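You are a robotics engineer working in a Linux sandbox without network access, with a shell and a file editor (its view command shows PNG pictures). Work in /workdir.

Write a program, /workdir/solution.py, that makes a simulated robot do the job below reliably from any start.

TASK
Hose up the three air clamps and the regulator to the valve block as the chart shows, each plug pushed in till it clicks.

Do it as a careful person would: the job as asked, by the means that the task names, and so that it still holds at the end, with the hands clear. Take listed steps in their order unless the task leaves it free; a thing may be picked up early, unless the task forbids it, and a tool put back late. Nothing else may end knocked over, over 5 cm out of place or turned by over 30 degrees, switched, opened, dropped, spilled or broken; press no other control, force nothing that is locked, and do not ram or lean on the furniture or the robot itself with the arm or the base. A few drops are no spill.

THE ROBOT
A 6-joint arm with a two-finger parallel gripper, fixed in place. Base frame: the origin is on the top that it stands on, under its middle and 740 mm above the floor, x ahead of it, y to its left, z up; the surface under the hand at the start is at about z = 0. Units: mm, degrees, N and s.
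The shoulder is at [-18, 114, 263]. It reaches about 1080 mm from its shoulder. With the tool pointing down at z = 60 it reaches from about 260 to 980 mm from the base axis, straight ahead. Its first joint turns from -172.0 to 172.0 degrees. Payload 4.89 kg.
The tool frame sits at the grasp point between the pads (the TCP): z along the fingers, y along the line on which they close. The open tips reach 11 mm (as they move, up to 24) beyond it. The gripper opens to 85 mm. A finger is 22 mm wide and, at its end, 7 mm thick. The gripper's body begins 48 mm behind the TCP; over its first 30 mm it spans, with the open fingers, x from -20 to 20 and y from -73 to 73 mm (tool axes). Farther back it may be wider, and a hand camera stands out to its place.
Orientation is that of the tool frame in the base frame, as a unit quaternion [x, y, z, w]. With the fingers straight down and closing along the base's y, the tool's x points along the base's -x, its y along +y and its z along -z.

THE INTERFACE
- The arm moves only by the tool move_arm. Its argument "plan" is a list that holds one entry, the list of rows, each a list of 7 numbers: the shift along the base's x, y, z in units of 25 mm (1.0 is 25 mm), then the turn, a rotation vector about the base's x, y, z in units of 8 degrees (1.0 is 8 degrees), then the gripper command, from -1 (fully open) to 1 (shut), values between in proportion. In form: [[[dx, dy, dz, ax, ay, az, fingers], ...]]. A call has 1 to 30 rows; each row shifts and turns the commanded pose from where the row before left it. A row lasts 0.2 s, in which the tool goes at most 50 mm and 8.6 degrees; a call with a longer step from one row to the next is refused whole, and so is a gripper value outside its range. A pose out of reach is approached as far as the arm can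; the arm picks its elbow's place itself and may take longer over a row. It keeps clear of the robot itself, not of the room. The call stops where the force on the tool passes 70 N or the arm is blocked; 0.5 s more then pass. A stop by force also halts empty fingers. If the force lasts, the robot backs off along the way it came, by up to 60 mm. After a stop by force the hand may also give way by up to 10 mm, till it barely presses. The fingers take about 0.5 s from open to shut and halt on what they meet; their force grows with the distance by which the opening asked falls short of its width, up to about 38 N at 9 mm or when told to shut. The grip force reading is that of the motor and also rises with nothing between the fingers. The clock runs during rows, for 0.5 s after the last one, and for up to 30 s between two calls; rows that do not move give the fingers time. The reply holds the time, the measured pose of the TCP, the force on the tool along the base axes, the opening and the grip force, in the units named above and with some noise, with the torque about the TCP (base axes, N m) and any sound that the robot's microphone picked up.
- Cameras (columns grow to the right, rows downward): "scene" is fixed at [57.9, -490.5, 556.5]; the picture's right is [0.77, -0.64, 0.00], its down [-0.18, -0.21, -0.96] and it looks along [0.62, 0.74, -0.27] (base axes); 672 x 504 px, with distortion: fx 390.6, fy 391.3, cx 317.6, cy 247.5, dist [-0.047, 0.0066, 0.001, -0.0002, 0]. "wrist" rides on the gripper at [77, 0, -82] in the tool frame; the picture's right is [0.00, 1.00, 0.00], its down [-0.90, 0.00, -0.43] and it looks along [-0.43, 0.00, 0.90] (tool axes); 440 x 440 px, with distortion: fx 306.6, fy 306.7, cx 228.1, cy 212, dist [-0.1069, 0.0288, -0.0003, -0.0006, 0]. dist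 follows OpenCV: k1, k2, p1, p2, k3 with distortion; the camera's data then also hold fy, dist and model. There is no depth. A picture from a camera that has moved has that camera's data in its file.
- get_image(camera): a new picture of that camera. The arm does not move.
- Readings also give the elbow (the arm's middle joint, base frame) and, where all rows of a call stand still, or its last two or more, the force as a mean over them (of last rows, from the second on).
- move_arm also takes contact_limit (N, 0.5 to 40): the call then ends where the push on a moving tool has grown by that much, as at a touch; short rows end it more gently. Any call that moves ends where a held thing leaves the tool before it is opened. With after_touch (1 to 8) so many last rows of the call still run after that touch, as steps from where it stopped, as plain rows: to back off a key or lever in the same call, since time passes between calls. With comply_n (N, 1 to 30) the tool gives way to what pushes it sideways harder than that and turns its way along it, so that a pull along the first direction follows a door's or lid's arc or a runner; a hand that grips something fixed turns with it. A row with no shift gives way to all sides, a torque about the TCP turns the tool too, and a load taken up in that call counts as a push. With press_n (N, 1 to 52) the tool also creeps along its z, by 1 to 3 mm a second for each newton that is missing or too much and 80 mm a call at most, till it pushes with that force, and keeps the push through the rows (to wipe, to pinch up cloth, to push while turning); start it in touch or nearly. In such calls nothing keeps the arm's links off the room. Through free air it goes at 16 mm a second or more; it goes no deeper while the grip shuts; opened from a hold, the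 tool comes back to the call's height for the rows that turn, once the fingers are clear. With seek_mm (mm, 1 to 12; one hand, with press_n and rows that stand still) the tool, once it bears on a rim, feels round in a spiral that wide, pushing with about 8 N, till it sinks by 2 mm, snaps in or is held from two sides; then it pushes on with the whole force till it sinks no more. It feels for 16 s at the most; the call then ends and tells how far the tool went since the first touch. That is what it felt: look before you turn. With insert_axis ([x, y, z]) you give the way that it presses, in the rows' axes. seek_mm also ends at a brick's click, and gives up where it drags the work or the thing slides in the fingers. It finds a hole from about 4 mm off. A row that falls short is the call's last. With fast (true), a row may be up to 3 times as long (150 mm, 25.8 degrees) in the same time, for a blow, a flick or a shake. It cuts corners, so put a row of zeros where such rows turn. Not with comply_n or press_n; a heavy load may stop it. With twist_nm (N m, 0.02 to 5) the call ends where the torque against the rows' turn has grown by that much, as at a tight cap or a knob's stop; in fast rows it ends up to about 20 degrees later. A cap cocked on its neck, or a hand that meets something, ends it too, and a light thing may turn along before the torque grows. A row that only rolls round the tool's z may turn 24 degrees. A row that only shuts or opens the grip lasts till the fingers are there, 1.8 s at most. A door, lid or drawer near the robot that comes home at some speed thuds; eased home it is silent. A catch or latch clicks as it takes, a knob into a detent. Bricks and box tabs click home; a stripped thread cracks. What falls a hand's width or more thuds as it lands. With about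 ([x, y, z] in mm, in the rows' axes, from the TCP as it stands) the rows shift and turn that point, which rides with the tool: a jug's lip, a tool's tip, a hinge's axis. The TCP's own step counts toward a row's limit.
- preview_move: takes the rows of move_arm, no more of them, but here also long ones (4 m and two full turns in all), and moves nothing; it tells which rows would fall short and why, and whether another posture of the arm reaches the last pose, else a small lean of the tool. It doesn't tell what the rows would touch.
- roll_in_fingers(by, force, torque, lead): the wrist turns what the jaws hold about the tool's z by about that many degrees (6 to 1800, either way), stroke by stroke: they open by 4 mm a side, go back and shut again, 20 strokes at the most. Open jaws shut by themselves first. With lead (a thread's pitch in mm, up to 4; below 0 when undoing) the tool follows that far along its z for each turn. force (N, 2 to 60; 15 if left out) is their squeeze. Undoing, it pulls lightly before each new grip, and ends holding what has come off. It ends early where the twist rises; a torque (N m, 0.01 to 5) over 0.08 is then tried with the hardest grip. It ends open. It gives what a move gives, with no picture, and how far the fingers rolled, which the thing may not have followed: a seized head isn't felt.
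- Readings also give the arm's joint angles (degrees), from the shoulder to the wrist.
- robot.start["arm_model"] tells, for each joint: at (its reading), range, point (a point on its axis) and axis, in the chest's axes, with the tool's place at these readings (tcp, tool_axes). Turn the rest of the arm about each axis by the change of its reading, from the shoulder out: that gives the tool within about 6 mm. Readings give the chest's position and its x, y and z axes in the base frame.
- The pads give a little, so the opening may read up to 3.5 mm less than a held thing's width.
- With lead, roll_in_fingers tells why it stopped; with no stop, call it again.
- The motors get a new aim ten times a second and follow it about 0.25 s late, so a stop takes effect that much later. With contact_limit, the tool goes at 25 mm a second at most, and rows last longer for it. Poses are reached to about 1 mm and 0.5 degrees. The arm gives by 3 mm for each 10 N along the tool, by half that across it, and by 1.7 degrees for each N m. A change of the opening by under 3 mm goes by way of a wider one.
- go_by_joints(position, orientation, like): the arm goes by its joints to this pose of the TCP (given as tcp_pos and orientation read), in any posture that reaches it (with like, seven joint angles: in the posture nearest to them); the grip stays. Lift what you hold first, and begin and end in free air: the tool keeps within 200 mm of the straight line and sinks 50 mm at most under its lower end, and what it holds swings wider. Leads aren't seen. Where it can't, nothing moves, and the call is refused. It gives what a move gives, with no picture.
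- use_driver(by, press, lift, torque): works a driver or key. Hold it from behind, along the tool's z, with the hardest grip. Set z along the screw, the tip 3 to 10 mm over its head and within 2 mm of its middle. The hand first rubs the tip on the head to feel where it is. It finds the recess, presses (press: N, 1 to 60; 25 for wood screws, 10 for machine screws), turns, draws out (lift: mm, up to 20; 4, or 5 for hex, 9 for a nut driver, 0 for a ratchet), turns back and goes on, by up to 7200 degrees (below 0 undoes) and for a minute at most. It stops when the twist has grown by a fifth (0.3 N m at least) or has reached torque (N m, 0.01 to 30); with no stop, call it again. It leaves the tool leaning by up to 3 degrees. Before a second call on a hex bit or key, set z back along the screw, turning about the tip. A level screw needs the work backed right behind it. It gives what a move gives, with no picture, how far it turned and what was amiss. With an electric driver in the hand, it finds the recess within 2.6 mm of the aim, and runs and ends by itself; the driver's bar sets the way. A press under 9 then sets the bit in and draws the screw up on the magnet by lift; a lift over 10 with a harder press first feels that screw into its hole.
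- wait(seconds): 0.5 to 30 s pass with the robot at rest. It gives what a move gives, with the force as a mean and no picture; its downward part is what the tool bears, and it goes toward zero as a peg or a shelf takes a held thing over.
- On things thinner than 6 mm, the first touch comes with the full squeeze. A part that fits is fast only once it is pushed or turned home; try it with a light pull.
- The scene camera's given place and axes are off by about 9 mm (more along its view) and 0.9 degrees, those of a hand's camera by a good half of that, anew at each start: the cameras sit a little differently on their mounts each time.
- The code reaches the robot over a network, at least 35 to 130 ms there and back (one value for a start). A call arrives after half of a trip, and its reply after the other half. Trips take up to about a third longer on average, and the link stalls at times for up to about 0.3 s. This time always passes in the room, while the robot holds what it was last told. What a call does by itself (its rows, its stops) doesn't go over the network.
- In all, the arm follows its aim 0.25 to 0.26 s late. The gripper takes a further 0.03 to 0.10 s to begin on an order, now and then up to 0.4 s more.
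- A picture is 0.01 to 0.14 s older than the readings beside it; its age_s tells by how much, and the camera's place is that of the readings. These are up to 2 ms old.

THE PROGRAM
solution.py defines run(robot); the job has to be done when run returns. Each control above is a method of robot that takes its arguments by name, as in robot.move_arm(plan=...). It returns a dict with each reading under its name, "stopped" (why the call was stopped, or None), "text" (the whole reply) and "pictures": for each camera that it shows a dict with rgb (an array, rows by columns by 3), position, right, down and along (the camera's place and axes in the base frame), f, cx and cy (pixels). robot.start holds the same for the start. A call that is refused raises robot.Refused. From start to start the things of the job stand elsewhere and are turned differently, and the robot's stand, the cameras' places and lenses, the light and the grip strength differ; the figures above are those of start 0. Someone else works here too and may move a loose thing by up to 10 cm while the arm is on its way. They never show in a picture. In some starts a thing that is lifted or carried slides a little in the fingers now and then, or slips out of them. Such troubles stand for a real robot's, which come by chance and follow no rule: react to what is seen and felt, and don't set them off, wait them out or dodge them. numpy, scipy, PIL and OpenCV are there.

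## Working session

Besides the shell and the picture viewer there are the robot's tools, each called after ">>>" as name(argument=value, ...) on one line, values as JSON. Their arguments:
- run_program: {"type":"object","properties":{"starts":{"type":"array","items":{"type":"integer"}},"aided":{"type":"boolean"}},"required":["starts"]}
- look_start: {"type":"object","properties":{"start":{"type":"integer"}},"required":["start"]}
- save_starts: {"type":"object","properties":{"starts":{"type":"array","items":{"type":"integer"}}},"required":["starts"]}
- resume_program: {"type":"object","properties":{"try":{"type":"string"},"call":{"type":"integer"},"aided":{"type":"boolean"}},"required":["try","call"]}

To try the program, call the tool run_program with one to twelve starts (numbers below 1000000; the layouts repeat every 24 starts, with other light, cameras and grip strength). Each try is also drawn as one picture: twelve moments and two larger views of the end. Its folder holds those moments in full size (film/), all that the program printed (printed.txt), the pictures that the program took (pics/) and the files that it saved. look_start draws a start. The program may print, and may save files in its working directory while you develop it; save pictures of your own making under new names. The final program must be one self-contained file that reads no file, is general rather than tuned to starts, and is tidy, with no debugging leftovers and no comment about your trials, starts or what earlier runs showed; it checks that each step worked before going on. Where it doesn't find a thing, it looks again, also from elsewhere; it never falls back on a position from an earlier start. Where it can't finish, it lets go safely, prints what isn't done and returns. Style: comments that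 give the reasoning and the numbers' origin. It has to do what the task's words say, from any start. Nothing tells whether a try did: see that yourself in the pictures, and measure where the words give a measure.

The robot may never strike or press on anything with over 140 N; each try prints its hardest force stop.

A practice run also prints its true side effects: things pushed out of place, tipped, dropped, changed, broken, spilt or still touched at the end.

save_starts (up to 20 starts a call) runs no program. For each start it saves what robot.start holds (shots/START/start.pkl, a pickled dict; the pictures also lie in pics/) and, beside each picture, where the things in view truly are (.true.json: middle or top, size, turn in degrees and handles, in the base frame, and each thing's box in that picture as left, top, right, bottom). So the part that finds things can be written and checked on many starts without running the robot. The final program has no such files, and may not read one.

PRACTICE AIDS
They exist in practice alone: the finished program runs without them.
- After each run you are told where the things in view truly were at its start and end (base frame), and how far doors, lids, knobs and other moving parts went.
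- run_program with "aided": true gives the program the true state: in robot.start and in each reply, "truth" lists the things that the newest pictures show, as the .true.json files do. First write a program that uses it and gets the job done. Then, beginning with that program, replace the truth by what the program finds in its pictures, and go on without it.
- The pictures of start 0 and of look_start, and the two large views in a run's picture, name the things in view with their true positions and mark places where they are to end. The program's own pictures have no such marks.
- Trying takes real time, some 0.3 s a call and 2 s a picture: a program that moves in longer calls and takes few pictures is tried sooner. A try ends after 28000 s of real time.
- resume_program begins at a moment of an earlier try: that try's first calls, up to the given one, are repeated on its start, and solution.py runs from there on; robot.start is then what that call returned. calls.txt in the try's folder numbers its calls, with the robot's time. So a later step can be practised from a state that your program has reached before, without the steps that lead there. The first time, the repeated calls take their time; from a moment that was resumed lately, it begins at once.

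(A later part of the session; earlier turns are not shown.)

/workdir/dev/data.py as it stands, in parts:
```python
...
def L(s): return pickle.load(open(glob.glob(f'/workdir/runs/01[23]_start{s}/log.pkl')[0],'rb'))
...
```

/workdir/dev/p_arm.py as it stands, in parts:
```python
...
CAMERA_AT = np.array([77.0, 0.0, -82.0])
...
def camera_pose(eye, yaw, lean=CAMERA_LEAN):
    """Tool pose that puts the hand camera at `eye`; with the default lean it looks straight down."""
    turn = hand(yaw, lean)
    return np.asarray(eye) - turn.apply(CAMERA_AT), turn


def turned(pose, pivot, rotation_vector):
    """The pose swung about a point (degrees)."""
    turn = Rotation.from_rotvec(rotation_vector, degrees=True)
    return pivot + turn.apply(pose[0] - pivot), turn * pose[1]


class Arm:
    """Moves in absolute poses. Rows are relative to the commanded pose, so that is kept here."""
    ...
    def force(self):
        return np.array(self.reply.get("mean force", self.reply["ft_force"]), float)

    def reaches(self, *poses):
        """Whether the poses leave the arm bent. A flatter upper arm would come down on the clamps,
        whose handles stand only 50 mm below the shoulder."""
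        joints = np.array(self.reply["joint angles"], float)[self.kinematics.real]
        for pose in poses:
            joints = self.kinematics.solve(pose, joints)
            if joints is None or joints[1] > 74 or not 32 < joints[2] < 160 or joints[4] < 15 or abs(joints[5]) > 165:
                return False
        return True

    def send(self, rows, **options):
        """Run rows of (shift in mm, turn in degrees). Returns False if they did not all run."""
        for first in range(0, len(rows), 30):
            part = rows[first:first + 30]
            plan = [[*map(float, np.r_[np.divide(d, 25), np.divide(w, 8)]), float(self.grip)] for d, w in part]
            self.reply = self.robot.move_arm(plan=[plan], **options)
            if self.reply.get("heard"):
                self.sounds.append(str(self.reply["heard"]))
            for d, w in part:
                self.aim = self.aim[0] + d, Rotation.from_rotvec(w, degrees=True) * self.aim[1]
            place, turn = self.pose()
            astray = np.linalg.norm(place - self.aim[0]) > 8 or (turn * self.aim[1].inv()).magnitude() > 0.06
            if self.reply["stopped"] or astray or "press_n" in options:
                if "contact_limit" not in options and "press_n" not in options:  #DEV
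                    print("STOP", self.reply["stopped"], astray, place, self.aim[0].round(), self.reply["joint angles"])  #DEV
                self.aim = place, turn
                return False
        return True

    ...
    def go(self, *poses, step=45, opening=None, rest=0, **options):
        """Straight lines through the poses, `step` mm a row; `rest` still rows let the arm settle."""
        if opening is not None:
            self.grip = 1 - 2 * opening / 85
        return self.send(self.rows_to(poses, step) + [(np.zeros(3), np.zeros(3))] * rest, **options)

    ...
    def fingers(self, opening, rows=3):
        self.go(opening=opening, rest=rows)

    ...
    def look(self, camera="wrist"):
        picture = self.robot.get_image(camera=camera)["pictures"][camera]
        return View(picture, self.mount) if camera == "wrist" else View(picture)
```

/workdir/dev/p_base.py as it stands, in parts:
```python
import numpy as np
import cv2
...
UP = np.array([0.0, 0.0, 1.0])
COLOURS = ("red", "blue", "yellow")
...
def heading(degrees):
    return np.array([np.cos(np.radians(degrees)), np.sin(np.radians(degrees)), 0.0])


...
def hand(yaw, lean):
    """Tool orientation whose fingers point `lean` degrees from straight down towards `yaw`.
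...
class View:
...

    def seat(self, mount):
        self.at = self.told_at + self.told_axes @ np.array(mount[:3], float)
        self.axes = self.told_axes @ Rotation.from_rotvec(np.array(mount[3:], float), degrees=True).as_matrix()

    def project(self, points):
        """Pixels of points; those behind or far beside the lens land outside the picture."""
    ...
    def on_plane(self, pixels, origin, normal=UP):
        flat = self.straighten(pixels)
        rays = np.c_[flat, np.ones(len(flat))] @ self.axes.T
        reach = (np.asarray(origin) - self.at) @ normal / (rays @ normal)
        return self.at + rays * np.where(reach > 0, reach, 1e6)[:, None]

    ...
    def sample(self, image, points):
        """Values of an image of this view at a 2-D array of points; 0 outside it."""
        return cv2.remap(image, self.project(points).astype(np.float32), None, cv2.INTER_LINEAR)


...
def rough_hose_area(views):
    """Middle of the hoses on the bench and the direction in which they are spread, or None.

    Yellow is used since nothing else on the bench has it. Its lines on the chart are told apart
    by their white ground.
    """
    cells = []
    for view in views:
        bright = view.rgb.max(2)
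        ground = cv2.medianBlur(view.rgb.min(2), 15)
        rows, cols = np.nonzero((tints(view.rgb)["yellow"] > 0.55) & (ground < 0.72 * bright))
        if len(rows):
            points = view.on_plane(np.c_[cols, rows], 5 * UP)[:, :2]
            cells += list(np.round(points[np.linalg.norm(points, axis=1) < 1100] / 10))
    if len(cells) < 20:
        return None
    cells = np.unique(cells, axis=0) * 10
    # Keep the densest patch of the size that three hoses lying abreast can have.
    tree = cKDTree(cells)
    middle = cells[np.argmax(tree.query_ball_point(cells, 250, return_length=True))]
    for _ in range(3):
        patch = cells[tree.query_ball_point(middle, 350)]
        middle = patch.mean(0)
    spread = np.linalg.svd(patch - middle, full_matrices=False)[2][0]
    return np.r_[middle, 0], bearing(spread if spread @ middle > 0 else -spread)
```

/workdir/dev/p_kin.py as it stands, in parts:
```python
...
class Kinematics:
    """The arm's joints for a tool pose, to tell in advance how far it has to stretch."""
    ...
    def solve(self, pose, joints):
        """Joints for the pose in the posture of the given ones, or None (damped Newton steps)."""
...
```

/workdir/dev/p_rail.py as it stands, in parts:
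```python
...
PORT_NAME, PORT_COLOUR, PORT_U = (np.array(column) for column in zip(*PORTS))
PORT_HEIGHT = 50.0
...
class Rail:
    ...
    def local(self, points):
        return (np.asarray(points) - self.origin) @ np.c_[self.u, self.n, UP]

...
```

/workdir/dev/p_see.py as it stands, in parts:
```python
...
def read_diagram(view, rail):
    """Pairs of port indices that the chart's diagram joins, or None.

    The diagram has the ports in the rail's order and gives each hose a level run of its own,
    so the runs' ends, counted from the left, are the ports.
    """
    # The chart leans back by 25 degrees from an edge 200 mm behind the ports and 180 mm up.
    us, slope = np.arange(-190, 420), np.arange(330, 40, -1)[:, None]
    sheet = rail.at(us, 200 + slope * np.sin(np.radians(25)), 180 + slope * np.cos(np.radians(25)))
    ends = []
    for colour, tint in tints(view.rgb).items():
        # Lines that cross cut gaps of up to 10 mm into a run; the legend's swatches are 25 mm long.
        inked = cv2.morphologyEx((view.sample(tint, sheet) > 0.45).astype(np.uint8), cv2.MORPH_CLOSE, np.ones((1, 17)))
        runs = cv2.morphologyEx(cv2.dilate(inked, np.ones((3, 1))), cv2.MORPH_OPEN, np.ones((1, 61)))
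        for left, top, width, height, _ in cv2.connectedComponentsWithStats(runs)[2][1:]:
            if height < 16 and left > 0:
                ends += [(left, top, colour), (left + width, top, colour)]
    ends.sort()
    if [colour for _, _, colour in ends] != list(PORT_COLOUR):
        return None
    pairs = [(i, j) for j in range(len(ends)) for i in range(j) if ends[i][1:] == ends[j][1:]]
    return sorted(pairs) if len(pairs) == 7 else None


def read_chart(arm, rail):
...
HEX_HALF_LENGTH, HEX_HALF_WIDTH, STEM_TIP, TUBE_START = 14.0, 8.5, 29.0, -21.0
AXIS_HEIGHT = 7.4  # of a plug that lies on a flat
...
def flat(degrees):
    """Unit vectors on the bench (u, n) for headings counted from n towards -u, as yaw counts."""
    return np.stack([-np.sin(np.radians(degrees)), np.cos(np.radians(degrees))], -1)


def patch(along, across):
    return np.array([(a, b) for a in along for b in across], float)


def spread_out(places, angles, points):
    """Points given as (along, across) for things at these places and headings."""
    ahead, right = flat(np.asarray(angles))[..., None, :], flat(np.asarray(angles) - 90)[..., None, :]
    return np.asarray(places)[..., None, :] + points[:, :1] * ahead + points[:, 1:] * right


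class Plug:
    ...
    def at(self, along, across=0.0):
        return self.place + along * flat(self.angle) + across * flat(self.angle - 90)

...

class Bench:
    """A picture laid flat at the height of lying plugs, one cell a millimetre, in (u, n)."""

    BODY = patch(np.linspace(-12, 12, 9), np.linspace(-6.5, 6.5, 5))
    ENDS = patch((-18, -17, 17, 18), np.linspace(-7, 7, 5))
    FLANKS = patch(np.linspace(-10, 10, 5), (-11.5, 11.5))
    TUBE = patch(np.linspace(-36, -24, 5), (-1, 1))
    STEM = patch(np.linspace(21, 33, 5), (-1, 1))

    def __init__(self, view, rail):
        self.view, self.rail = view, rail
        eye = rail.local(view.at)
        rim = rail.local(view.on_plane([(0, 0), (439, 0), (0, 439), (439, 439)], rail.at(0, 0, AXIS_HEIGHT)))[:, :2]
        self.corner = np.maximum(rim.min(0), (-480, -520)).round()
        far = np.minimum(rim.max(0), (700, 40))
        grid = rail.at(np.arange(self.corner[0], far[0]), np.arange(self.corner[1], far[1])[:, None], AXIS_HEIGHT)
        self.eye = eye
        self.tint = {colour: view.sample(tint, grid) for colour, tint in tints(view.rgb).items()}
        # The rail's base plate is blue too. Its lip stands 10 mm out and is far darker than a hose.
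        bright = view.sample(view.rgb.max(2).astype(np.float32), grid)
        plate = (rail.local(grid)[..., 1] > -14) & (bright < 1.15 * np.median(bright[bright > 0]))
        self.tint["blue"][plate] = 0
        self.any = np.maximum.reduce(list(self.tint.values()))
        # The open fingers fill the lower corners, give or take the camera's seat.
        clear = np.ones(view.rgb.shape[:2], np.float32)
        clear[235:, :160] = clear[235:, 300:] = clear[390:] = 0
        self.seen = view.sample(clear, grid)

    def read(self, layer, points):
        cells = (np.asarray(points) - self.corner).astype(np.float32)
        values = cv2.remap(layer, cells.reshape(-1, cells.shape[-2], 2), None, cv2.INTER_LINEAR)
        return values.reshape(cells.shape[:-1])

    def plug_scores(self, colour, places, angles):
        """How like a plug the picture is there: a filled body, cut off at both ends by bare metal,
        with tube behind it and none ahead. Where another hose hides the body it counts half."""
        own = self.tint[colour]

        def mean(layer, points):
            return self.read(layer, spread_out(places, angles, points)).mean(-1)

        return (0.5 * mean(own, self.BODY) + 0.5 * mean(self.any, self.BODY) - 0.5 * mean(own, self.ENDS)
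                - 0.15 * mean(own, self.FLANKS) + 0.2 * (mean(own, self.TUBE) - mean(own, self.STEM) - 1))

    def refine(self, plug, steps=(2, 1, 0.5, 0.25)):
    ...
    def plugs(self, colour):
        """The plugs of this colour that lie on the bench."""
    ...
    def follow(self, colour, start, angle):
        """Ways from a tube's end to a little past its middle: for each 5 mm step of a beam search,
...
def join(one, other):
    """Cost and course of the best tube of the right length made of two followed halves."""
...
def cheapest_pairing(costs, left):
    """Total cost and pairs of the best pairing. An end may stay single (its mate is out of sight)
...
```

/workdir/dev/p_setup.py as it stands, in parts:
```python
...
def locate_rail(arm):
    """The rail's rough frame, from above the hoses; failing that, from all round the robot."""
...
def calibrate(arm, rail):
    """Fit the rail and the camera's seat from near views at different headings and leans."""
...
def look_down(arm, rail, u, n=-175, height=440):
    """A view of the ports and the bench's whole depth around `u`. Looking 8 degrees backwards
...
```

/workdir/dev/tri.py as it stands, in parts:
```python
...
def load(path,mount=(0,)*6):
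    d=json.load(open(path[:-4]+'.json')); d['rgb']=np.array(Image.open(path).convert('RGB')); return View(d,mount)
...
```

View /workdir/dev/m1.png

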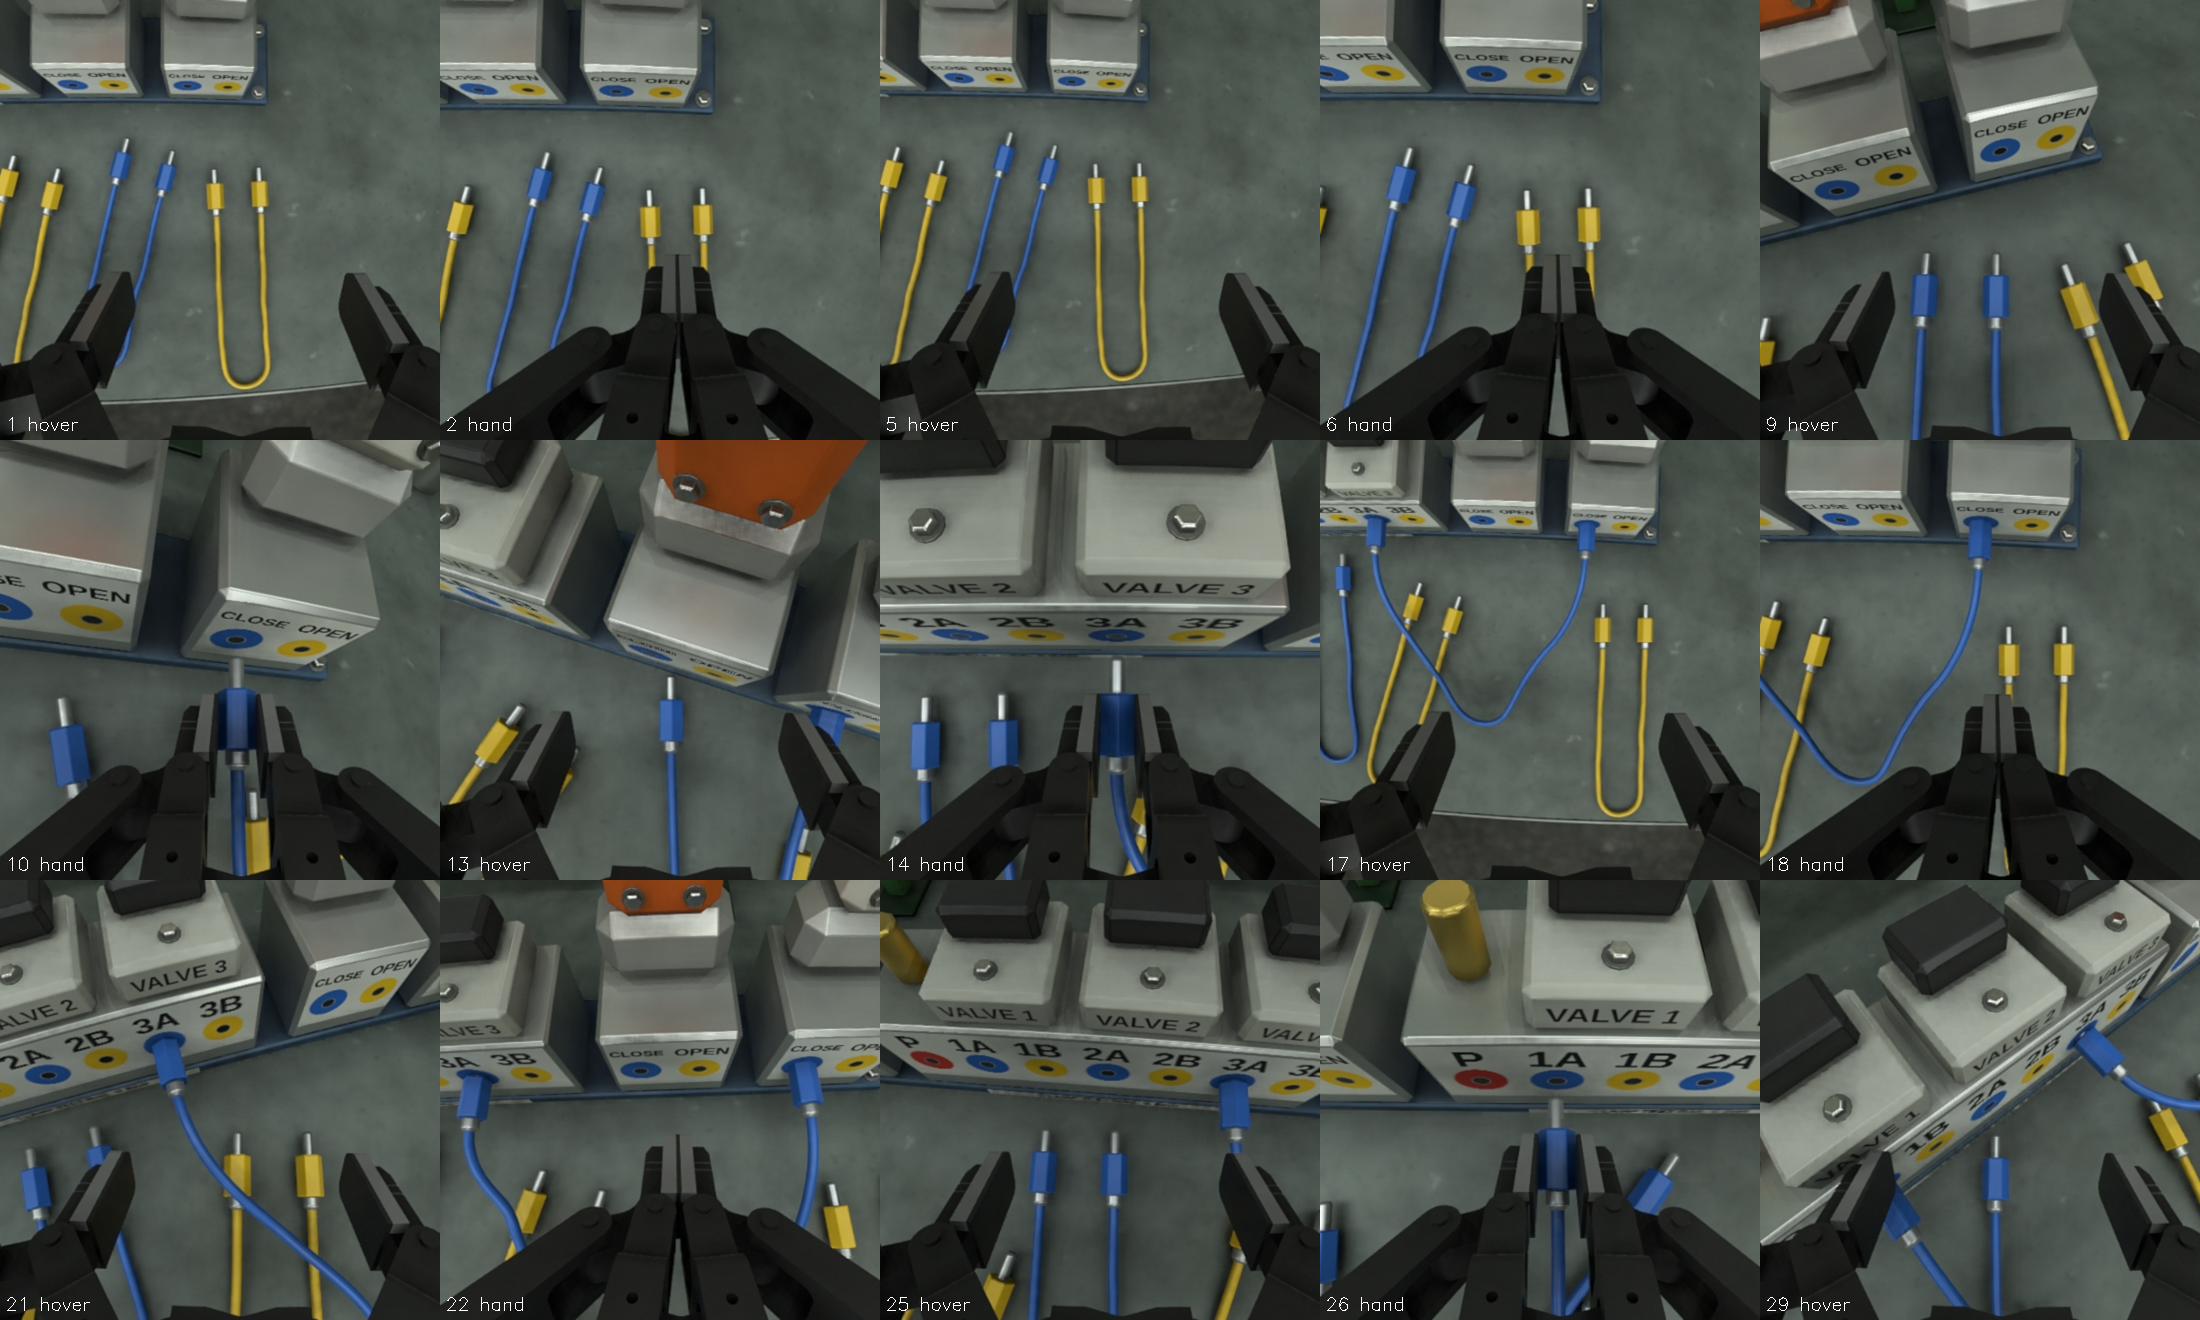

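View /workdir/runs/014_start29/film.png

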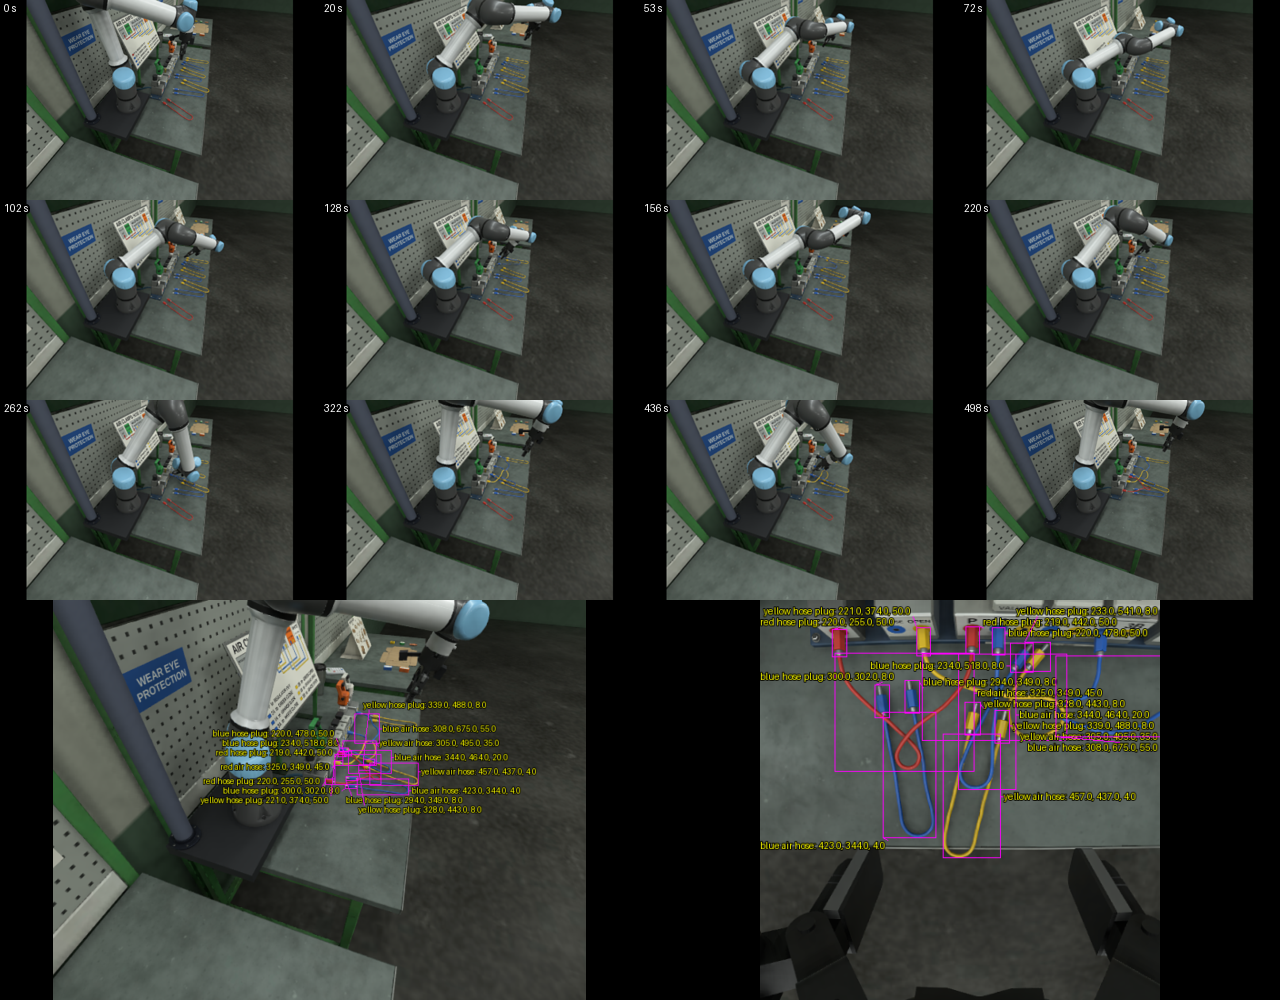

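```bash
cd /workdir/dev; python3 - <<'E'
import re
s=open('p_arm.py').read()
old=s[s.index('    def reaches('):s.index('    def send(')]
new='''    def reaches(self, *poses, bent=30):
        """Whether the poses leave the elbow bent by so many degrees and the arm clear of itself.
        A flatter upper arm would come down on the clamps, which end 50 mm below the shoulder."""
        joints = np.array(self.reply["joint angles"], float)[self.kinematics.real]
        for pose in poses:
            joints = self.kinematics.solve(pose, joints)
            if joints is None or joints[1] > 82 or not bent < joints[2] < 150 or joints[4] < 15 or abs(joints[5]) > 165:
                return False
        return True

'''
open('p_arm.py','w').write(s.replace(old,new))
E
cat > t_reach2.py <<'E'
from data import *
CORNER=np.array([-11,0,23.7])
for s in range(24,48):
    l=L(s); rail=l['rail']; d=pickle.load(open(f'/workdir/shots/{s-24 if s!=28 else 28}/start.pkl','rb'))
    K=Kinematics(d); q0=K.solve((rail.at(200,-150,100),hand(rail.yaw,30)),K.rest)
    def ok(pose,bent):
        q=K.solve(pose,q0); return q is not None and q[1]<82 and q[2]>bent
    def hold(place,angle,z,lean=45,roll=0):
        r=Rotation.from_rotvec(roll*heading(rail.yaw+angle),degrees=True)*hand(rail.yaw+angle,lean); c=np.asarray(place)-5*flat(angle)
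        return rail.at(c[0],c[1],z)-r.apply(CORNER),r
    out=[]
    for u in (385,421):
        out.append(str(u)+':'+','.join(str(next((r for r in range(0,60,5) if ok(hold((u,-37),0,43,lean,-r),30) and ok(hold((u,-55),0,70,lean,-r),20)),'x')) for lean in (45,35,25)))
    b=Bench(l['survey'][0],rail); P=sorted(b.plugs('yellow'),key=lambda p:-p.place[0]); p=P[1]
    o=[]
    for lean in (45,35,25,10,0,-15):
        o.append(str(next((r for r in range(0,40,4) if ok(hold(p.place,p.angle,0,lean,-r),18) and ok(hold(p.place,p.angle,60,lean,-r),14)),'x')))
    print(s-24,rail.local(K.points[0])[:2].round(),*out,p,','.join(o))
E
python3 t_reach2.py
```

```text
0 [-442.  150.] 385:10,0,0 421:15,10,5 y(412,-144,-18|0.99) 8,4,0,0,0,0
1 [-382.  110.] 385:0,0,0 421:0,0,0 y(433,-92,28|0.99) x,20,4,0,0,0
2 [-381.  111.] 385:0,0,0 421:0,0,0 y(405,-113,28|0.99) x,12,0,0,0,0
3 [-441.  150.] 385:10,0,0 421:15,10,5 y(388,-188,0|0.98) 32,16,8,0,0,0
4 [-443.  150.] 385:10,5,0 421:20,10,5 y(447,-79,-6|0.98) 20,12,8,4,4,0
5 [-442.  149.] 385:10,0,0 421:15,10,5 y(412,-97,0|0.99) 20,12,4,0,0,0
6 [-382.  110.] 385:0,0,0 421:0,0,0 y(423,-128,16|0.99) 24,8,0,0,0,0
7 [-443.  149.] 385:10,0,0 421:15,10,5 y(382,-134,-31|0.98) 0,0,0,0,0,0
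8 [-392.  151.] 385:0,0,0 421:5,0,0 y(404,-63,-21|0.98) 0,0,0,0,0,0
9 [-392.   99.] 385:0,0,0 421:0,0,0 y(386,-49,-5|0.98) 0,0,0,0,0,0
10 [-382.   60.] 385:0,0,0 421:0,0,0 y(404,-94,13|0.99) 0,0,0,0,0,0
11 [-383.   60.] 385:0,0,0 421:0,0,0 y(426,-84,-28|0.98) 0,0,0,0,0,0
12 [-391.   98.] 385:0,0,0 421:0,0,0 y(397,-148,-18|0.99) 0,0,0,0,0,0
13 [-382.  111.] 385:0,0,0 421:0,0,0 y(443,-138,29|0.99) x,36,12,0,0,0
14 [-443.  149.] 385:10,0,0 421:15,10,5 y(438,-117,-10|0.98) 20,12,8,4,4,0
15 [-442.  151.] 385:10,0,0 421:15,10,5 y(430,-119,-8|0.99) 20,12,8,4,0,0
16 [-392.  100.] 385:0,0,0 421:0,0,0 y(440,-108,-5|0.99) 4,0,0,0,0,0
17 [-382.   60.] 385:0,0,0 421:0,0,0 y(438,-82,-39|0.98) 0,0,0,0,0,0
18 [-382.   60.] 385:0,0,0 421:0,0,0 y(427,-150,1|0.99) 0,0,0,0,0,0
19 [-382.  110.] 385:0,0,0 421:0,0,0 y(425,-120,33|0.99) x,28,8,0,0,0
20 [-382.  110.] 385:0,0,0 421:0,0,0 y(457,-62,32|0.99) x,28,8,0,0,0
21 [-382.  110.] 385:0,0,0 421:0,0,0 y(408,-150,0|0.98) 4,0,0,0,0,0
22 [-381.   61.] 385:0,0,0 421:0,0,0 y(428,-114,-28|0.99) 0,0,0,0,0,0
23 [-392.   51.] 385:0,0,0 421:0,0,0 y(392,-155,-2|0.98) 0,0,0,0,0,0
```

```bash
cd /workdir/dev; python3 - <<'E'
s=open('p_see.py').read()
old=s[s.index('class Bench:'):s.index('    def read(self, layer')]
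new='''class Bench:
    """Pictures laid flat at one height, one cell a millimetre, in (u, n).

    Of three pictures from different places the middle value is kept. That shows what lies at this
    height and drops the hoses that hang above it, since they shift from picture to picture.
    """

    BODY = patch(np.linspace(-12, 12, 9), np.linspace(-6.5, 6.5, 5))
    ENDS = patch((-18, -17, 17, 18), np.linspace(-7, 7, 5))
    FLANKS = patch(np.linspace(-10, 10, 5), (-11.5, 11.5))
    TUBE = patch(np.linspace(-36, -24, 5), (-1, 1))
    STEM = patch(np.linspace(21, 33, 5), (-1, 1))

    def __init__(self, rail, views, height=AXIS_HEIGHT):
        self.view, self.rail = views[0], rail  #DEV
        rim = rail.local(views[0].on_plane([(0, 0), (439, 0), (0, 439), (439, 439)], rail.at(0, 0, height)))[:, :2]
        self.corner = np.maximum(rim.min(0), (-480, -520)).round()
        far = np.maximum(np.minimum(rim.max(0), (700, 40)), self.corner + 50)
        grid = rail.at(np.arange(self.corner[0], far[0]), np.arange(self.corner[1], far[1])[:, None], height)
        layers = []
        for view in views:
            tint = {colour: view.sample(tint, grid) for colour, tint in view.tints.items()}
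            # The rail's base plate is blue too. Its lip stands 10 mm out and is far darker than a hose.
            bright = view.sample(view.rgb.max(2).astype(np.float32), grid)
            tint["blue"][(rail.local(grid)[..., 1] > -14) & (bright < 1.15 * np.median(view.rgb.max(2)))] = 0
            layers.append([tint[colour] for colour in COLOURS])
        self.tint = dict(zip(COLOURS, np.median(layers, 0)))
        self.any = np.max(list(self.tint.values()), 0)
        self.first = np.max(layers[0], 0)  # everything in the first picture, at whatever height
        self.lying = np.max(layers, 1).min(0)
        # The open fingers fill the lower corners, give or take the camera's seat.
        clear = np.ones(views[0].rgb.shape[:2], np.float32)
        clear[235:, :160] = clear[235:, 300:] = clear[390:] = 0
        self.seen = views[0].sample(clear, grid)

'''
open('p_see.py','w').write(s.replace(old,new).replace('in tints(view.rgb).items()','in view.tints.items()'))
s=open('p_base.py').read()
s=s.replace('''    def seat(self, mount):''','''    @cached_property
    def tints(self):
        return tints(self.rgb)

    def seat(self, mount):''').replace('import numpy as np','from functools import cached_property\nfrom itertools import combinations, product\n\nimport numpy as np').replace('tints(view.rgb)["yellow"]','view.tints["yellow"]')
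open('p_base.py','w').write(s)
s=open('p_rail.py').read()
open('p_rail.py','w').write(s.replace('in tints(view.rgb).items()','in view.tints.items()'))
E
cat > p_grasp.py <<'E'
from p_see import *  #DEV

# The edge of the shut fingertips that is lowest when the hand leans (tool frame), and their size.
FINGER_CORNER = np.array([-11.0, 0.0, 23.7])
FINGER_WIDTH, FINGER_THICKNESS = 22.0, 7.0
HOVER, SKIM = 70.0, 20.0  # heights of that edge: over the hanging hoses (54), over lying plugs (17)


def gripper_hull(opening):
    """Points all over the fingers, their linkage, the body and the camera (tool frame)."""
    points = []
    for back in np.arange(0, 140, 6.0):
        # Outline from the data sheet and the hand camera's view of the fingers.
        stations = [0, 20, 38, 50, 72, 95, 110, 140]
        outer = np.interp(back, stations, np.r_[opening / 2 + np.array([7, 9, 18, 32]), 55 + opening / 5, 66, 45, 40])
        half = np.interp(back, stations, [11, 11, 12, 14, 18, 20, 38, 38])
        for y in np.linspace(opening / 2 * (back < 50), outer, int(outer / 7) + 1):
            points += [(x, side * y, FINGER_CORNER[2] - back) for x in (-half, 0, half) for side in (-1, 1)]
    return np.vstack([points, CAMERA_AT + np.array(list(product((-15, 15), (-20, 0, 20), (-15, 15))))])


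def room(rail, plugged, pose, opening):
    """Least distance (mm) from the gripper to the rail and to the plugs that are in it."""
    u, n, z = rail.local(pose[0] + pose[1].apply(gripper_hull(opening))).T
    # Front and top of the base plate, the blocks, the valves and the clamps, from their pictures.
    gaps = [np.maximum(front - n, z - top).min() for front, top in [(-10, 8), (0, 90), (5, 130), (20, 220)]]
    for port in plugged:
        # The first 10 mm of tube behind the ferrule hardly give either.
        gaps.append(np.hypot(np.hypot(u - PORT_U[port], z - PORT_HEIGHT), np.minimum(n + 38, 0)).min() - HEX_HALF_WIDTH)
    return min(gaps)


class Grasp:
    """A way to take a plug. The fingers' lowest edge comes down at `place`, the hand heads along
    `angle`; it passes the hanging hoses `entry` beside that place, and shut if that is not zero."""

    def __init__(self, rail, plug, place, angle, lean, roll, opening, on_body):
        self.rail, self.plug, self.place, self.angle, self.lean, self.roll = rail, plug, place, angle, lean, roll
        self.opening, self.on_body, self.entry, self.cost = opening, on_body, np.zeros(2), 0.0
        self.height = 0.0  # of that edge over the bench when the fingers shut

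    def pose(self, height, offset=0.0, place=None, angle=None):
        place, angle = self.place if place is None else place, self.angle if angle is None else angle
        turn = Rotation.from_rotvec(self.roll * heading(self.rail.yaw + angle), degrees=True) * hand(self.rail.yaw + angle, self.lean)
        lower_finger = (self.opening / 2 + FINGER_THICKNESS) * np.sin(np.radians(abs(self.roll)))
        return self.rail.at(*(place + offset), height + lower_finger) - turn.apply(FINGER_CORNER), turn

    def __repr__(self):  #DEV
        return f"[{'body' if self.on_body else 'thin'} a{(self.place-self.plug.place)@flat(self.plug.angle):.0f} l{self.lean} y{self.angle-self.plug.angle:.0f} r{self.roll} o{self.opening:.0f} e{self.entry.round()} c{self.cost:.1f}]"  #DEV


def grip_offset(lean):
    """Where the fingers' lowest edge goes along a plug, so that their front edge stays 3 mm behind
    the body's front and cannot meet the port before the plug clicks."""
    return HEX_HALF_LENGTH - 3 - FINGER_WIDTH * np.cos(np.radians(lean))


def handles(bench, plug):
    """Places where the fingers fit round the plug or its tube: (cost, place, heading, lean, opening,
    whether on the body). A grip on the stem or the tube only serves to lay the plug elsewhere."""
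    lying = cv2.blur(bench.lying, (3, 3))
    options = [(abs(lean - 45) / 12 + (skew / 12) ** 2, grip_offset(max(lean, 25)), skew, lean, True)
               for lean in (45, 35, 25, 10, 0, -15) for skew in (0, -10, 10, -20, 20, -30, 30)]
    options += [(9, HEX_HALF_LENGTH + 2, 0, 0, False)]
    options += [(8 - along / 40, along, 0, lean, False) for along in (-42, -55, -70, -90) for lean in (10, 40)]
    for cost, along, skew, lean, on_body in options:
        centre, angle, half = plug.place, plug.angle + skew, 4.0
        if on_body:
            half = HEX_HALF_WIDTH * np.cos(np.radians(skew)) + HEX_HALF_LENGTH * abs(np.sin(np.radians(skew)))
        elif along < 0:
            # The tube may curve away from the plug's axis.
            trials = [(plug.at(along, side), plug.angle + turn) for side in range(-8, 9) for turn in (0, -8, 8, -16, 16)]
            fits = bench.read(bench.tint[plug.colour], spread_out(*zip(*trials), patch(range(-8, 21, 4), (-3, 0, 3)))).mean(1)
            if fits.max() < 0.6:
                continue
            (centre, angle), along = trials[np.argmax(fits - [np.linalg.norm(p - plug.at(along)) / 80 for p, _ in trials])], 0
        # What a finger covers within 10 mm of the bench, and how much of that is free on each side.
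        slope = np.tan(np.radians(max(lean, 1)))
        strip = np.linspace(along - 10 * slope - 1, along + min(FINGER_WIDTH * np.cos(np.radians(lean)), 10 / slope) + 1, 9)
        across = np.arange(half + 2.5, half + 15, 0.5)
        free = []
        for side in (-1, 1):
            taken = bench.read(lying, spread_out(centre, angle, patch(strip, side * across))).reshape(len(strip), -1).max(0) > 0.45
            free.append((across[taken.argmax()] if taken.any() else across[-1]) - FINGER_THICKNESS - 1)
        if min(free) >= half + 1:
            place = centre + along * flat(angle) + (free[1] - free[0]) / 2 * flat(angle - 90)
            yield cost + (half + 6.5 - min(free)) / 3, place, angle, lean, sum(free), on_body


def hanging(bench, eye, place, angle, lean, half_width):
    """How much of a hanging hose is in the way of fingertips that come straight down there."""
    aloft = cv2.blur(bench.first * (1 - cv2.dilate(bench.lying, np.ones((5, 5)))), (3, 3))
    tips = patch(np.linspace(-4, FINGER_WIDTH * np.cos(np.radians(lean)) + 5, 9), np.linspace(-half_width, half_width, 13))
    # Things at the ports' height appear spread out from the point under the camera.
    seen = eye[:2] + (spread_out(place, np.full(len(place), angle), tips) - eye[:2]) * (eye[2] - AXIS_HEIGHT) / (eye[2] - PORT_HEIGHT)
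    return bench.read(aloft, seen).max(-1)


def plan_grasp(arm, rail, plugged, views, plug, leans, spoilt):
    """The best grasp of the plug, or None. `leans` are those with which its port can be reached;
    `spoilt` are earlier grasps that came to nothing."""
    bench, eye = Bench(rail, views), rail.local(views[0].at)
    grasps = []
    for (cost, place, angle, lean, opening, on_body), roll in product(list(handles(bench, plug)), (0, -6, -12)):
        grasp = Grasp(rail, plug, place, angle, lean, roll, opening, on_body)
        grasp.final = on_body and not roll and lean in leans
        grasp.cost = cost + 4 * (not grasp.final) - roll / 3 + sum(
            3 for other in spoilt if np.linalg.norm(other.place - place) < 8 and abs(other.angle - angle) < 8)
        if on_body or not roll:
            grasps.append(grasp)
    entries = patch(range(-40, 21, 4), range(-44, 45, 4))
    entries = entries[np.argsort(np.linalg.norm(entries, axis=1))]
    best = None
    for grasp in sorted(grasps, key=lambda g: g.cost):
        if best and grasp.cost >= best.cost:
            break
        if room(rail, plugged, grasp.pose(1), grasp.opening) < 1 or not arm.reaches(grasp.pose(0), grasp.pose(HOVER), bent=15):
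            continue

        def clear(offset, opening):
            return all(room(rail, plugged, grasp.pose(height, offset), opening) > 1 for height in range(10, 71, 10))

        if hanging(bench, eye, grasp.place[None], grasp.angle, grasp.lean, grasp.opening / 2 + 8)[0] < 0.4 and clear(0, grasp.opening):
            return grasp
        offsets = spread_out(np.zeros(2), grasp.angle, entries[1:])
        offsets = offsets[hanging(bench, eye, grasp.place + offsets, grasp.angle, grasp.lean, 9) < 0.4]
        for offset in offsets[:60]:
            if clear(offset, 0) and room(rail, plugged, grasp.pose(SKIM), grasp.opening) > 0:
                grasp.entry, grasp.cost = offset, grasp.cost + 1 + np.linalg.norm(offset) / 20
                best = grasp if best is None or grasp.cost < best.cost else best
                break
    return best
E
cat > p_job.py <<'E'
from p_grasp import *  #DEV
import pickle  #DEV
LOG = {'ev': []}  #DEV
def note(*a):  #DEV
    LOG['ev'].append(a)  #DEV
def save():  #DEV
    for e in LOG['ev']:  #DEV
        for v in (e[1] if isinstance(e[1], list) else [e[1]]): v.__dict__.pop('tints', None)  #DEV
    pickle.dump(LOG, open('log.pkl', 'wb'))  #DEV

CARRY = 68.0  # the fingers' lowest edge on the way to a port: the held plug clears those at 59


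class Job:
    def __init__(self, robot):
        self.arm = Arm(robot)
        self.rail = calibrate(self.arm, locate_rail(self.arm))
        self.pairs = read_chart(self.arm, self.rail)
        self.plugged = set()
        self.floor = 1.0  # the bench's height as the fingers feel it, in the rail's frame
        self.spoilt = []
        LOG.update(rail=self.rail, mount=self.arm.mount)  #DEV

    def corner(self):
        """Where the fingers' lowest edge is: (u, n, height over the bench)."""
        place, turn = self.arm.pose()
        return self.rail.local(place + turn.apply(FINGER_CORNER)) - self.floor * UP

    def rise(self, height=130):
        """Straight up from among the hoses, and back from the ports."""
        _, n, z = self.corner()
        if z < height:
            self.arm.shift((height - z) * UP - np.clip(n + 45, 0, 15) * self.rail.n, step=25)

    # Looking

    def survey(self, u):
        self.rise()
        view = look_down(self.arm, self.rail, u)
        note('top', view, set(self.plugged))  #DEV
        return view, Bench(self.rail, [view])

    def pair_up(self, view, bench, colour, ports=()):
        """The loose plugs of a colour, and which of them or of the given ports share a hose."""
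        plugs = bench.plugs(colour)
        ends = [(plug.at(TUBE_START), plug.angle + 180) for plug in plugs]
        for port in ports:
            seen_at = view.on_plane(view.project(self.rail.at(PORT_U[port], -37, PORT_HEIGHT)), self.rail.at(0, 0, AXIS_HEIGHT))
            ends.append((self.rail.local(seen_at)[0, :2], 180))
        ways = [bench.follow(colour, *end) for end in ends]
        costs = np.zeros((len(ends), len(ends)))
        for i, j in combinations(range(len(ends)), 2):
            # A hose springs back to its U, so its ends are seldom far apart.
            apart = np.linalg.norm(ends[i][0] - ends[j][0])
            costs[i, j] = costs[j, i] = join(ways[i], ways[j])[0] + apart / (40 if j >= len(plugs) else 25)
        return plugs, costs

    def loose_hose(self, colour, near):
        """Plugs of the rightmost loose hose of a colour, the left one first."""
        for u in np.clip(near + np.array([0, 200, -200, 400, -400]), -170, 380):
            plugs, costs = self.pair_up(*self.survey(u), colour)
            pairs = cheapest_pairing(costs, list(range(len(plugs))))[1]
            hoses = [[plugs[i], plugs[j]] for i, j in pairs]
            hoses += [[plug] for i, plug in enumerate(plugs) if not any(i in pair for pair in pairs)]
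            if hoses:
                hose = max(hoses, key=lambda hose: np.mean([plug.place[0] for plug in hose]))
                right = sum(flat(plug.angle - 90) for plug in hose)
                return sorted(hose, key=lambda plug: plug.place @ right)
        return []

    def mate(self, port):
        """The loose plug at the other end of the hose that is in this port."""
        colour = PORT_COLOUR[port]
        for u, n in [(40, -175), (-40, -200), (110, -130)]:
            plugs, costs = self.pair_up(*self.survey(PORT_U[port] + u), colour, [port])
            others = range(len(plugs))
            totals = [costs[-1, k] + cheapest_pairing(costs, [i for i in others if i != k])[0] for k in others]
            print('  mate', [(p, round(t), round(c)) for p, t, c in zip(plugs, totals, costs[-1]) if t < min(totals) + 40])  #DEV
            if plugs and costs[-1, np.argmin(totals)] < 60:
                return [plugs[np.argmin(totals)]]
        return []

    def inspect(self, plug):
        """Three near views of a plug and its place in them, or None if it is not there any more."""
        angle = np.clip(plug.angle, -35, 35)
        ahead, right = heading(self.rail.yaw + angle), heading(self.rail.yaw + angle - 90)
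        for lean, roll in product((45, 35, 25, 10, 0), (0, -10, -20)):
            # With the camera 200 mm over the plug, the open fingers stay above the hanging hoses.
            eye = self.rail.at(*plug.at(-5), 215)
            poses = [turned(camera_pose(eye + shift, self.rail.yaw + angle, lean), self.rail.at(*plug.place, 0), roll * ahead)
                     for shift in (0, -35 * right - 22 * ahead, 35 * right - 22 * ahead)]
            if self.arm.reaches(*poses, bent=15) and all(room(self.rail, (), pose, 85) > 5 for pose in poses):
                break
        else:
            return None
        views = []
        for pose in poses[::-1]:
            self.arm.go(pose, opening=85, rest=2)
            views.insert(0, self.arm.look())
        near = [found for found in Bench(self.rail, views).plugs(plug.colour) if np.linalg.norm(found.place - plug.place) < 14]
        note('hover', views, plug, near, set(self.plugged))  #DEV
        return (views, max(near, key=lambda found: found.score)) if near else None

    # Taking and laying down

    def pick(self, grasp):
        """Carry out a grasp and lift the plug over the hanging hoses. False if it came up empty."""
        arm, parting = self.arm, grasp.entry.any()

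        def pose(height, offset=0.0):
            return grasp.pose(self.floor + height, offset)

        arm.go(pose(HOVER + 10, grasp.entry), opening=0 if parting else grasp.opening, rest=3)
        down = arm.go(pose(SKIM, grasp.entry), step=5, contact_limit=15)
        if down and parting:
            down = arm.go(pose(SKIM), step=5, contact_limit=15)
            arm.fingers(grasp.opening)
        down = down and arm.go(pose(6), step=3, contact_limit=15)
        slant = self.corner()[2] - (self.rail.local(pose(0)[0] + pose(0)[1].apply(FINGER_CORNER))[2] - self.floor)
        if down:
            arm.go(pose(-4), step=1, contact_limit=4)
            slant = self.rail.local(arm.pose()[0])[2] - self.rail.local(pose(0)[0])[2]
            if abs(slant) < 2 and not grasp.roll:
                self.floor += slant / 2
                arm.shift(0.8 * UP, rest=1)
            else:
                # Hoses that lean on the fingers can feel like the bench.
                arm.go(pose(0.8), step=1.5, contact_limit=14)
        grasp.height = self.rail.local(arm.pose()[0])[2] - self.rail.local(pose(0)[0])[2]
        f = arm.force()  #DEV
        if grasp.height < 11:
            arm.fingers(0, 4)
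        width = arm.reply["opening"]
        # The body is 17 mm across its corners and 15 across its flats; stem and tube are 8.
        held = grasp.height < 11 and (13.5 < width < 20 if grasp.on_body else 3.5 < width < 13)
        grasp.final = grasp.final and grasp.height < 3 and width < 18.2
        print(f"{arm.reply['clock']:.0f} pick", grasp.plug, grasp, f"touch {slant:.1f} h{grasp.height:.1f} f{np.linalg.norm(f):.0f} w{width}", 'OK' if held else 'MISS', '' if grasp.final else 'move')  #DEV
        if not held:
            note('miss', arm.look())  #DEV
            arm.fingers(grasp.opening)
            self.spoilt.append(grasp)
        # A plug near the ports has to come out from under those that are plugged in.
        way_out = grasp.entry
        if self.plugged and np.min(abs(PORT_U[list(self.plugged)] - grasp.plug.at(20)[0])) < 35:
            way_out = way_out - [0, max(0, grasp.plug.at(STEM_TIP)[1] + way_out[1] + 42)]
        arm.go(pose(max(SKIM, grasp.height)), pose(SKIM + 4, way_out), pose(CARRY, way_out), step=12)
        return held and self.holding(grasp)

    def holding(self, grasp):
        return self.arm.reply["opening"] > (13 if grasp.on_body else 3.5)

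    def lay_down(self, grasp, bench, tether=None):
        """Lay the held plug where the survey shows the most room, pointing at the ports."""
        rail, plug = self.rail, grasp.plug
        places = plug.place + patch(range(-150, 151, 10), range(-100, 101, 10))
        places = places[(places[:, 1] < -45) & (places[:, 1] > -190) & (places[:, 0] > -260)]
        angle = plug.angle / 3
        around = spread_out(places, np.full(len(places), angle), patch(range(-45, 36, 5), range(-30, 31, 5)))
        moved = np.linalg.norm(places - plug.place, axis=1)
        costs = 20 * bench.read(np.maximum(bench.any, 1 - bench.seen), around).mean(1) + moved / 100 + np.maximum(places[:, 0] - 370, 0) / 15
        if tether is None:
            costs += np.maximum(places[:, 1] + 80, 0) / 30
        else:
            # The hose's spring leaves its free end only 70 to 115 mm beside the plugged one.
            costs += abs(np.clip(abs(places[:, 0] - PORT_U[tether]), 70, 115) - abs(places[:, 0] - PORT_U[tether])) / 5 + abs(places[:, 1] + 45) / 10
        turn = angle - plug.angle
        for place in places[np.argsort(costs)][:60]:
            offset = grasp.place - plug.place
            spot = place + (offset @ flat(plug.angle)) * flat(angle) + (offset @ flat(plug.angle - 90)) * flat(angle - 90)
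            above, low = (grasp.pose(self.floor + height, place=spot, angle=grasp.angle + turn) for height in (CARRY, 1.5))
            if self.arm.reaches(above, low, bent=15) and room(rail, self.plugged, low, 24) > 1:
                break
        else:
            above, low = (grasp.pose(self.floor + height) for height in (CARRY, 1.5))
        print('  lay', place.round())  #DEV
        self.arm.go(above, step=20)
        self.arm.go(low, step=4, contact_limit=10)
        self.arm.fingers(self.arm.reply["opening"] + 9)
        self.arm.go(above, step=15)

    # Plugging in

    def port_pose(self, port, lean, roll, gap, lift=0.0, side=0.0):
        """Pose that holds a plug level with the port, its tip `gap` from the face."""
        rail, u = self.rail, PORT_U[port] + side
        turn = hand(rail.yaw, lean)
        axis = self.floor + PORT_HEIGHT + lift
        corner = rail.at(u, -gap - STEM_TIP + grip_offset(lean), axis - AXIS_HEIGHT + 0.8)
        return turned((corner - turn.apply(FINGER_CORNER), turn), rail.at(u, 0, axis), roll * rail.n)

    def port_roll(self, port, lean):
        """The least roll about the plug with which the arm gets to the port, or None."""
        for roll in (0, -5, -10, -15, -20, -25, -30, 10, 20):
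            poses = [self.port_pose(port, lean, roll, gap, lift) for gap, lift in [(8, 0), (-15, 0), (12, 25)]]
            if self.arm.reaches(*poses[:2]) and self.arm.reaches(poses[2], bent=18) and room(self.rail, self.plugged - {port}, poses[1], 24) > -1:
                return roll
        return None

    def insert(self, grasp, port, run_up):
        """Carry the held plug to the port and push it home. False if it did not click."""
        arm, rail = self.arm, self.rail
        roll = self.port_roll(port, grasp.lean)

        def pose(gap, lift=0.0, side=0.0):
            return self.port_pose(port, grasp.lean, roll, gap, lift, side)

        way = [pose(20, 25, run_up)] if run_up and arm.reaches(pose(20, 25, run_up), bent=18) else []
        if not (arm.go(*way, pose(12, 25), step=20) and arm.go(pose(8), step=8, rest=2)):
            return False
        view = arm.look()
        seen = Bench(rail, [view], PORT_HEIGHT).refine(Plug(PORT_COLOUR[port], (PORT_U[port], -8 - STEM_TIP), 0))
        miss = seen.place - (PORT_U[port], -8 - STEM_TIP)
        note('hand', view, port, seen)  #DEV
        msg = f"  {PORT_NAME[port]} r{roll} seen {miss.round(1)} {seen.angle:.0f} s{seen.score:.2f} f{np.linalg.norm(arm.force()):.1f}"  #DEV
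        if seen.score < 0.5 or abs(seen.angle) > 15 or not self.holding(grasp):
            print(msg, 'BAD')  #DEV
            return False
        place, turn = turned(arm.aim, rail.at(*seen.place, PORT_HEIGHT), -seen.angle * UP)
        ready = place - miss[0] * rail.u - miss[1] * rail.n + (grasp.height - 0.8) * UP, turn
        axis = [float(x) for x in rail.n]
        clicked = False
        for width in (5, 9):
            arm.go((ready[0] + 4 * rail.n, ready[1]), step=5, rest=1)
            heard = len(arm.sounds)
            arm.go(rest=29, press_n=20, seek_mm=width, insert_axis=axis)
            depth = rail.local(arm.pose()[0]) - rail.local(ready[0]) - (0, 8, 0)
            msg += f" | {depth.round(1)} {arm.sounds[heard:]}"  #DEV
            if depth[1] > 5 and not any("snap" in sound for sound in arm.sounds[heard:]):
                tip = rail.port(port)
                here = arm.aim
                arm.go(*[turned(here, tip, 2.5 * way) for way in (UP, rail.u, -UP, -rail.u)], here, step=2, rest=5, press_n=32, insert_axis=axis)
                depth = rail.local(arm.pose()[0]) - rail.local(ready[0]) - (0, 8, 0)
                msg += f" +wiggle {depth.round(1)} {arm.sounds[heard:]}"  #DEV
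            clicked = any("snap" in sound for sound in arm.sounds[heard:])
            if clicked or not self.holding(grasp):
                break
            note('stuck', arm.look())  #DEV
            arm.shift(-(depth[1] + 6) * rail.n, step=5)
        print(msg)  #DEV
        if clicked:
            arm.fingers(25)
            arm.shift(28 * UP - 10 * rail.n, step=12)
            self.plugged.add(port)
        return clicked

    # The whole job

    def advance(self, left, right):
        """One step towards a hose between two ports: plug one end in, or lay it more handily."""
        colour = PORT_COLOUR[left]
        tether = next((port for port in (left, right) if port in self.plugged), None)
        if tether is None:
            choices = list(zip(self.loose_hose(colour, (PORT_U[left] + PORT_U[right]) / 2), (left, right)))
        else:
            choices = list(zip(self.mate(tether), [left + right - tether]))
        bench = Bench(self.rail, [LOG['ev'][-1][1]])
        best = None
        for penalty, (plug, port) in zip((0, 6), choices):
            if best and best[0] <= penalty:
                break
            seen = self.inspect(plug)
            leans = [lean for lean in (45, 35, 25) if self.port_roll(port, lean) is not None]
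            grasp = seen and plan_grasp(self.arm, self.rail, self.plugged, *seen, leans, self.spoilt)
            if not grasp: print('  no grasp', plug, seen and seen[1])  #DEV
            if grasp and (best is None or grasp.cost + penalty < best[0]):
                best = grasp.cost + penalty, grasp, port
        if best is None:
            return
        _, grasp, port = best
        if self.pick(grasp):
            run_up = 0
            if not (grasp.final and self.insert(grasp, port, run_up)) and self.holding(grasp):
                if grasp.final:
                    self.spoilt.append(grasp)
                    self.arm.shift(25 * UP - 25 * self.rail.n, step=10)
                self.lay_down(grasp, bench, tether)

    def run(self):
        order = [(8, 12), (9, 13), (5, 11), (4, 10), (2, 7), (0, 3), (1, 6)]
        for left, right in order:
            for _ in range(7):
                if {left, right} <= self.plugged:
                    break
                self.advance(left, right)
                save()  #DEV
            else:
                print('GAVE UP', left, right, self.plugged); break
        for u in (300, 0):
            self.survey(u)
        print('RESULT', len(self.plugged), self.arm.reply['clock'], [s for s in self.arm.sounds if s != 'snap'])
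        save()  #DEV


def run(robot):
    Job(robot).run()
E
cat > ../solution.py <<'E'
import sys; sys.path.insert(0,'/workdir/dev')
from p_job import *
E
sed -i 's/Bench(\(v\|l\[.survey.\]\[0\]\),\(r\|rail\))/Bench(\2,[\1])/' t_*.py; python3 -c "import p_job"
```

```text
(no output)
```

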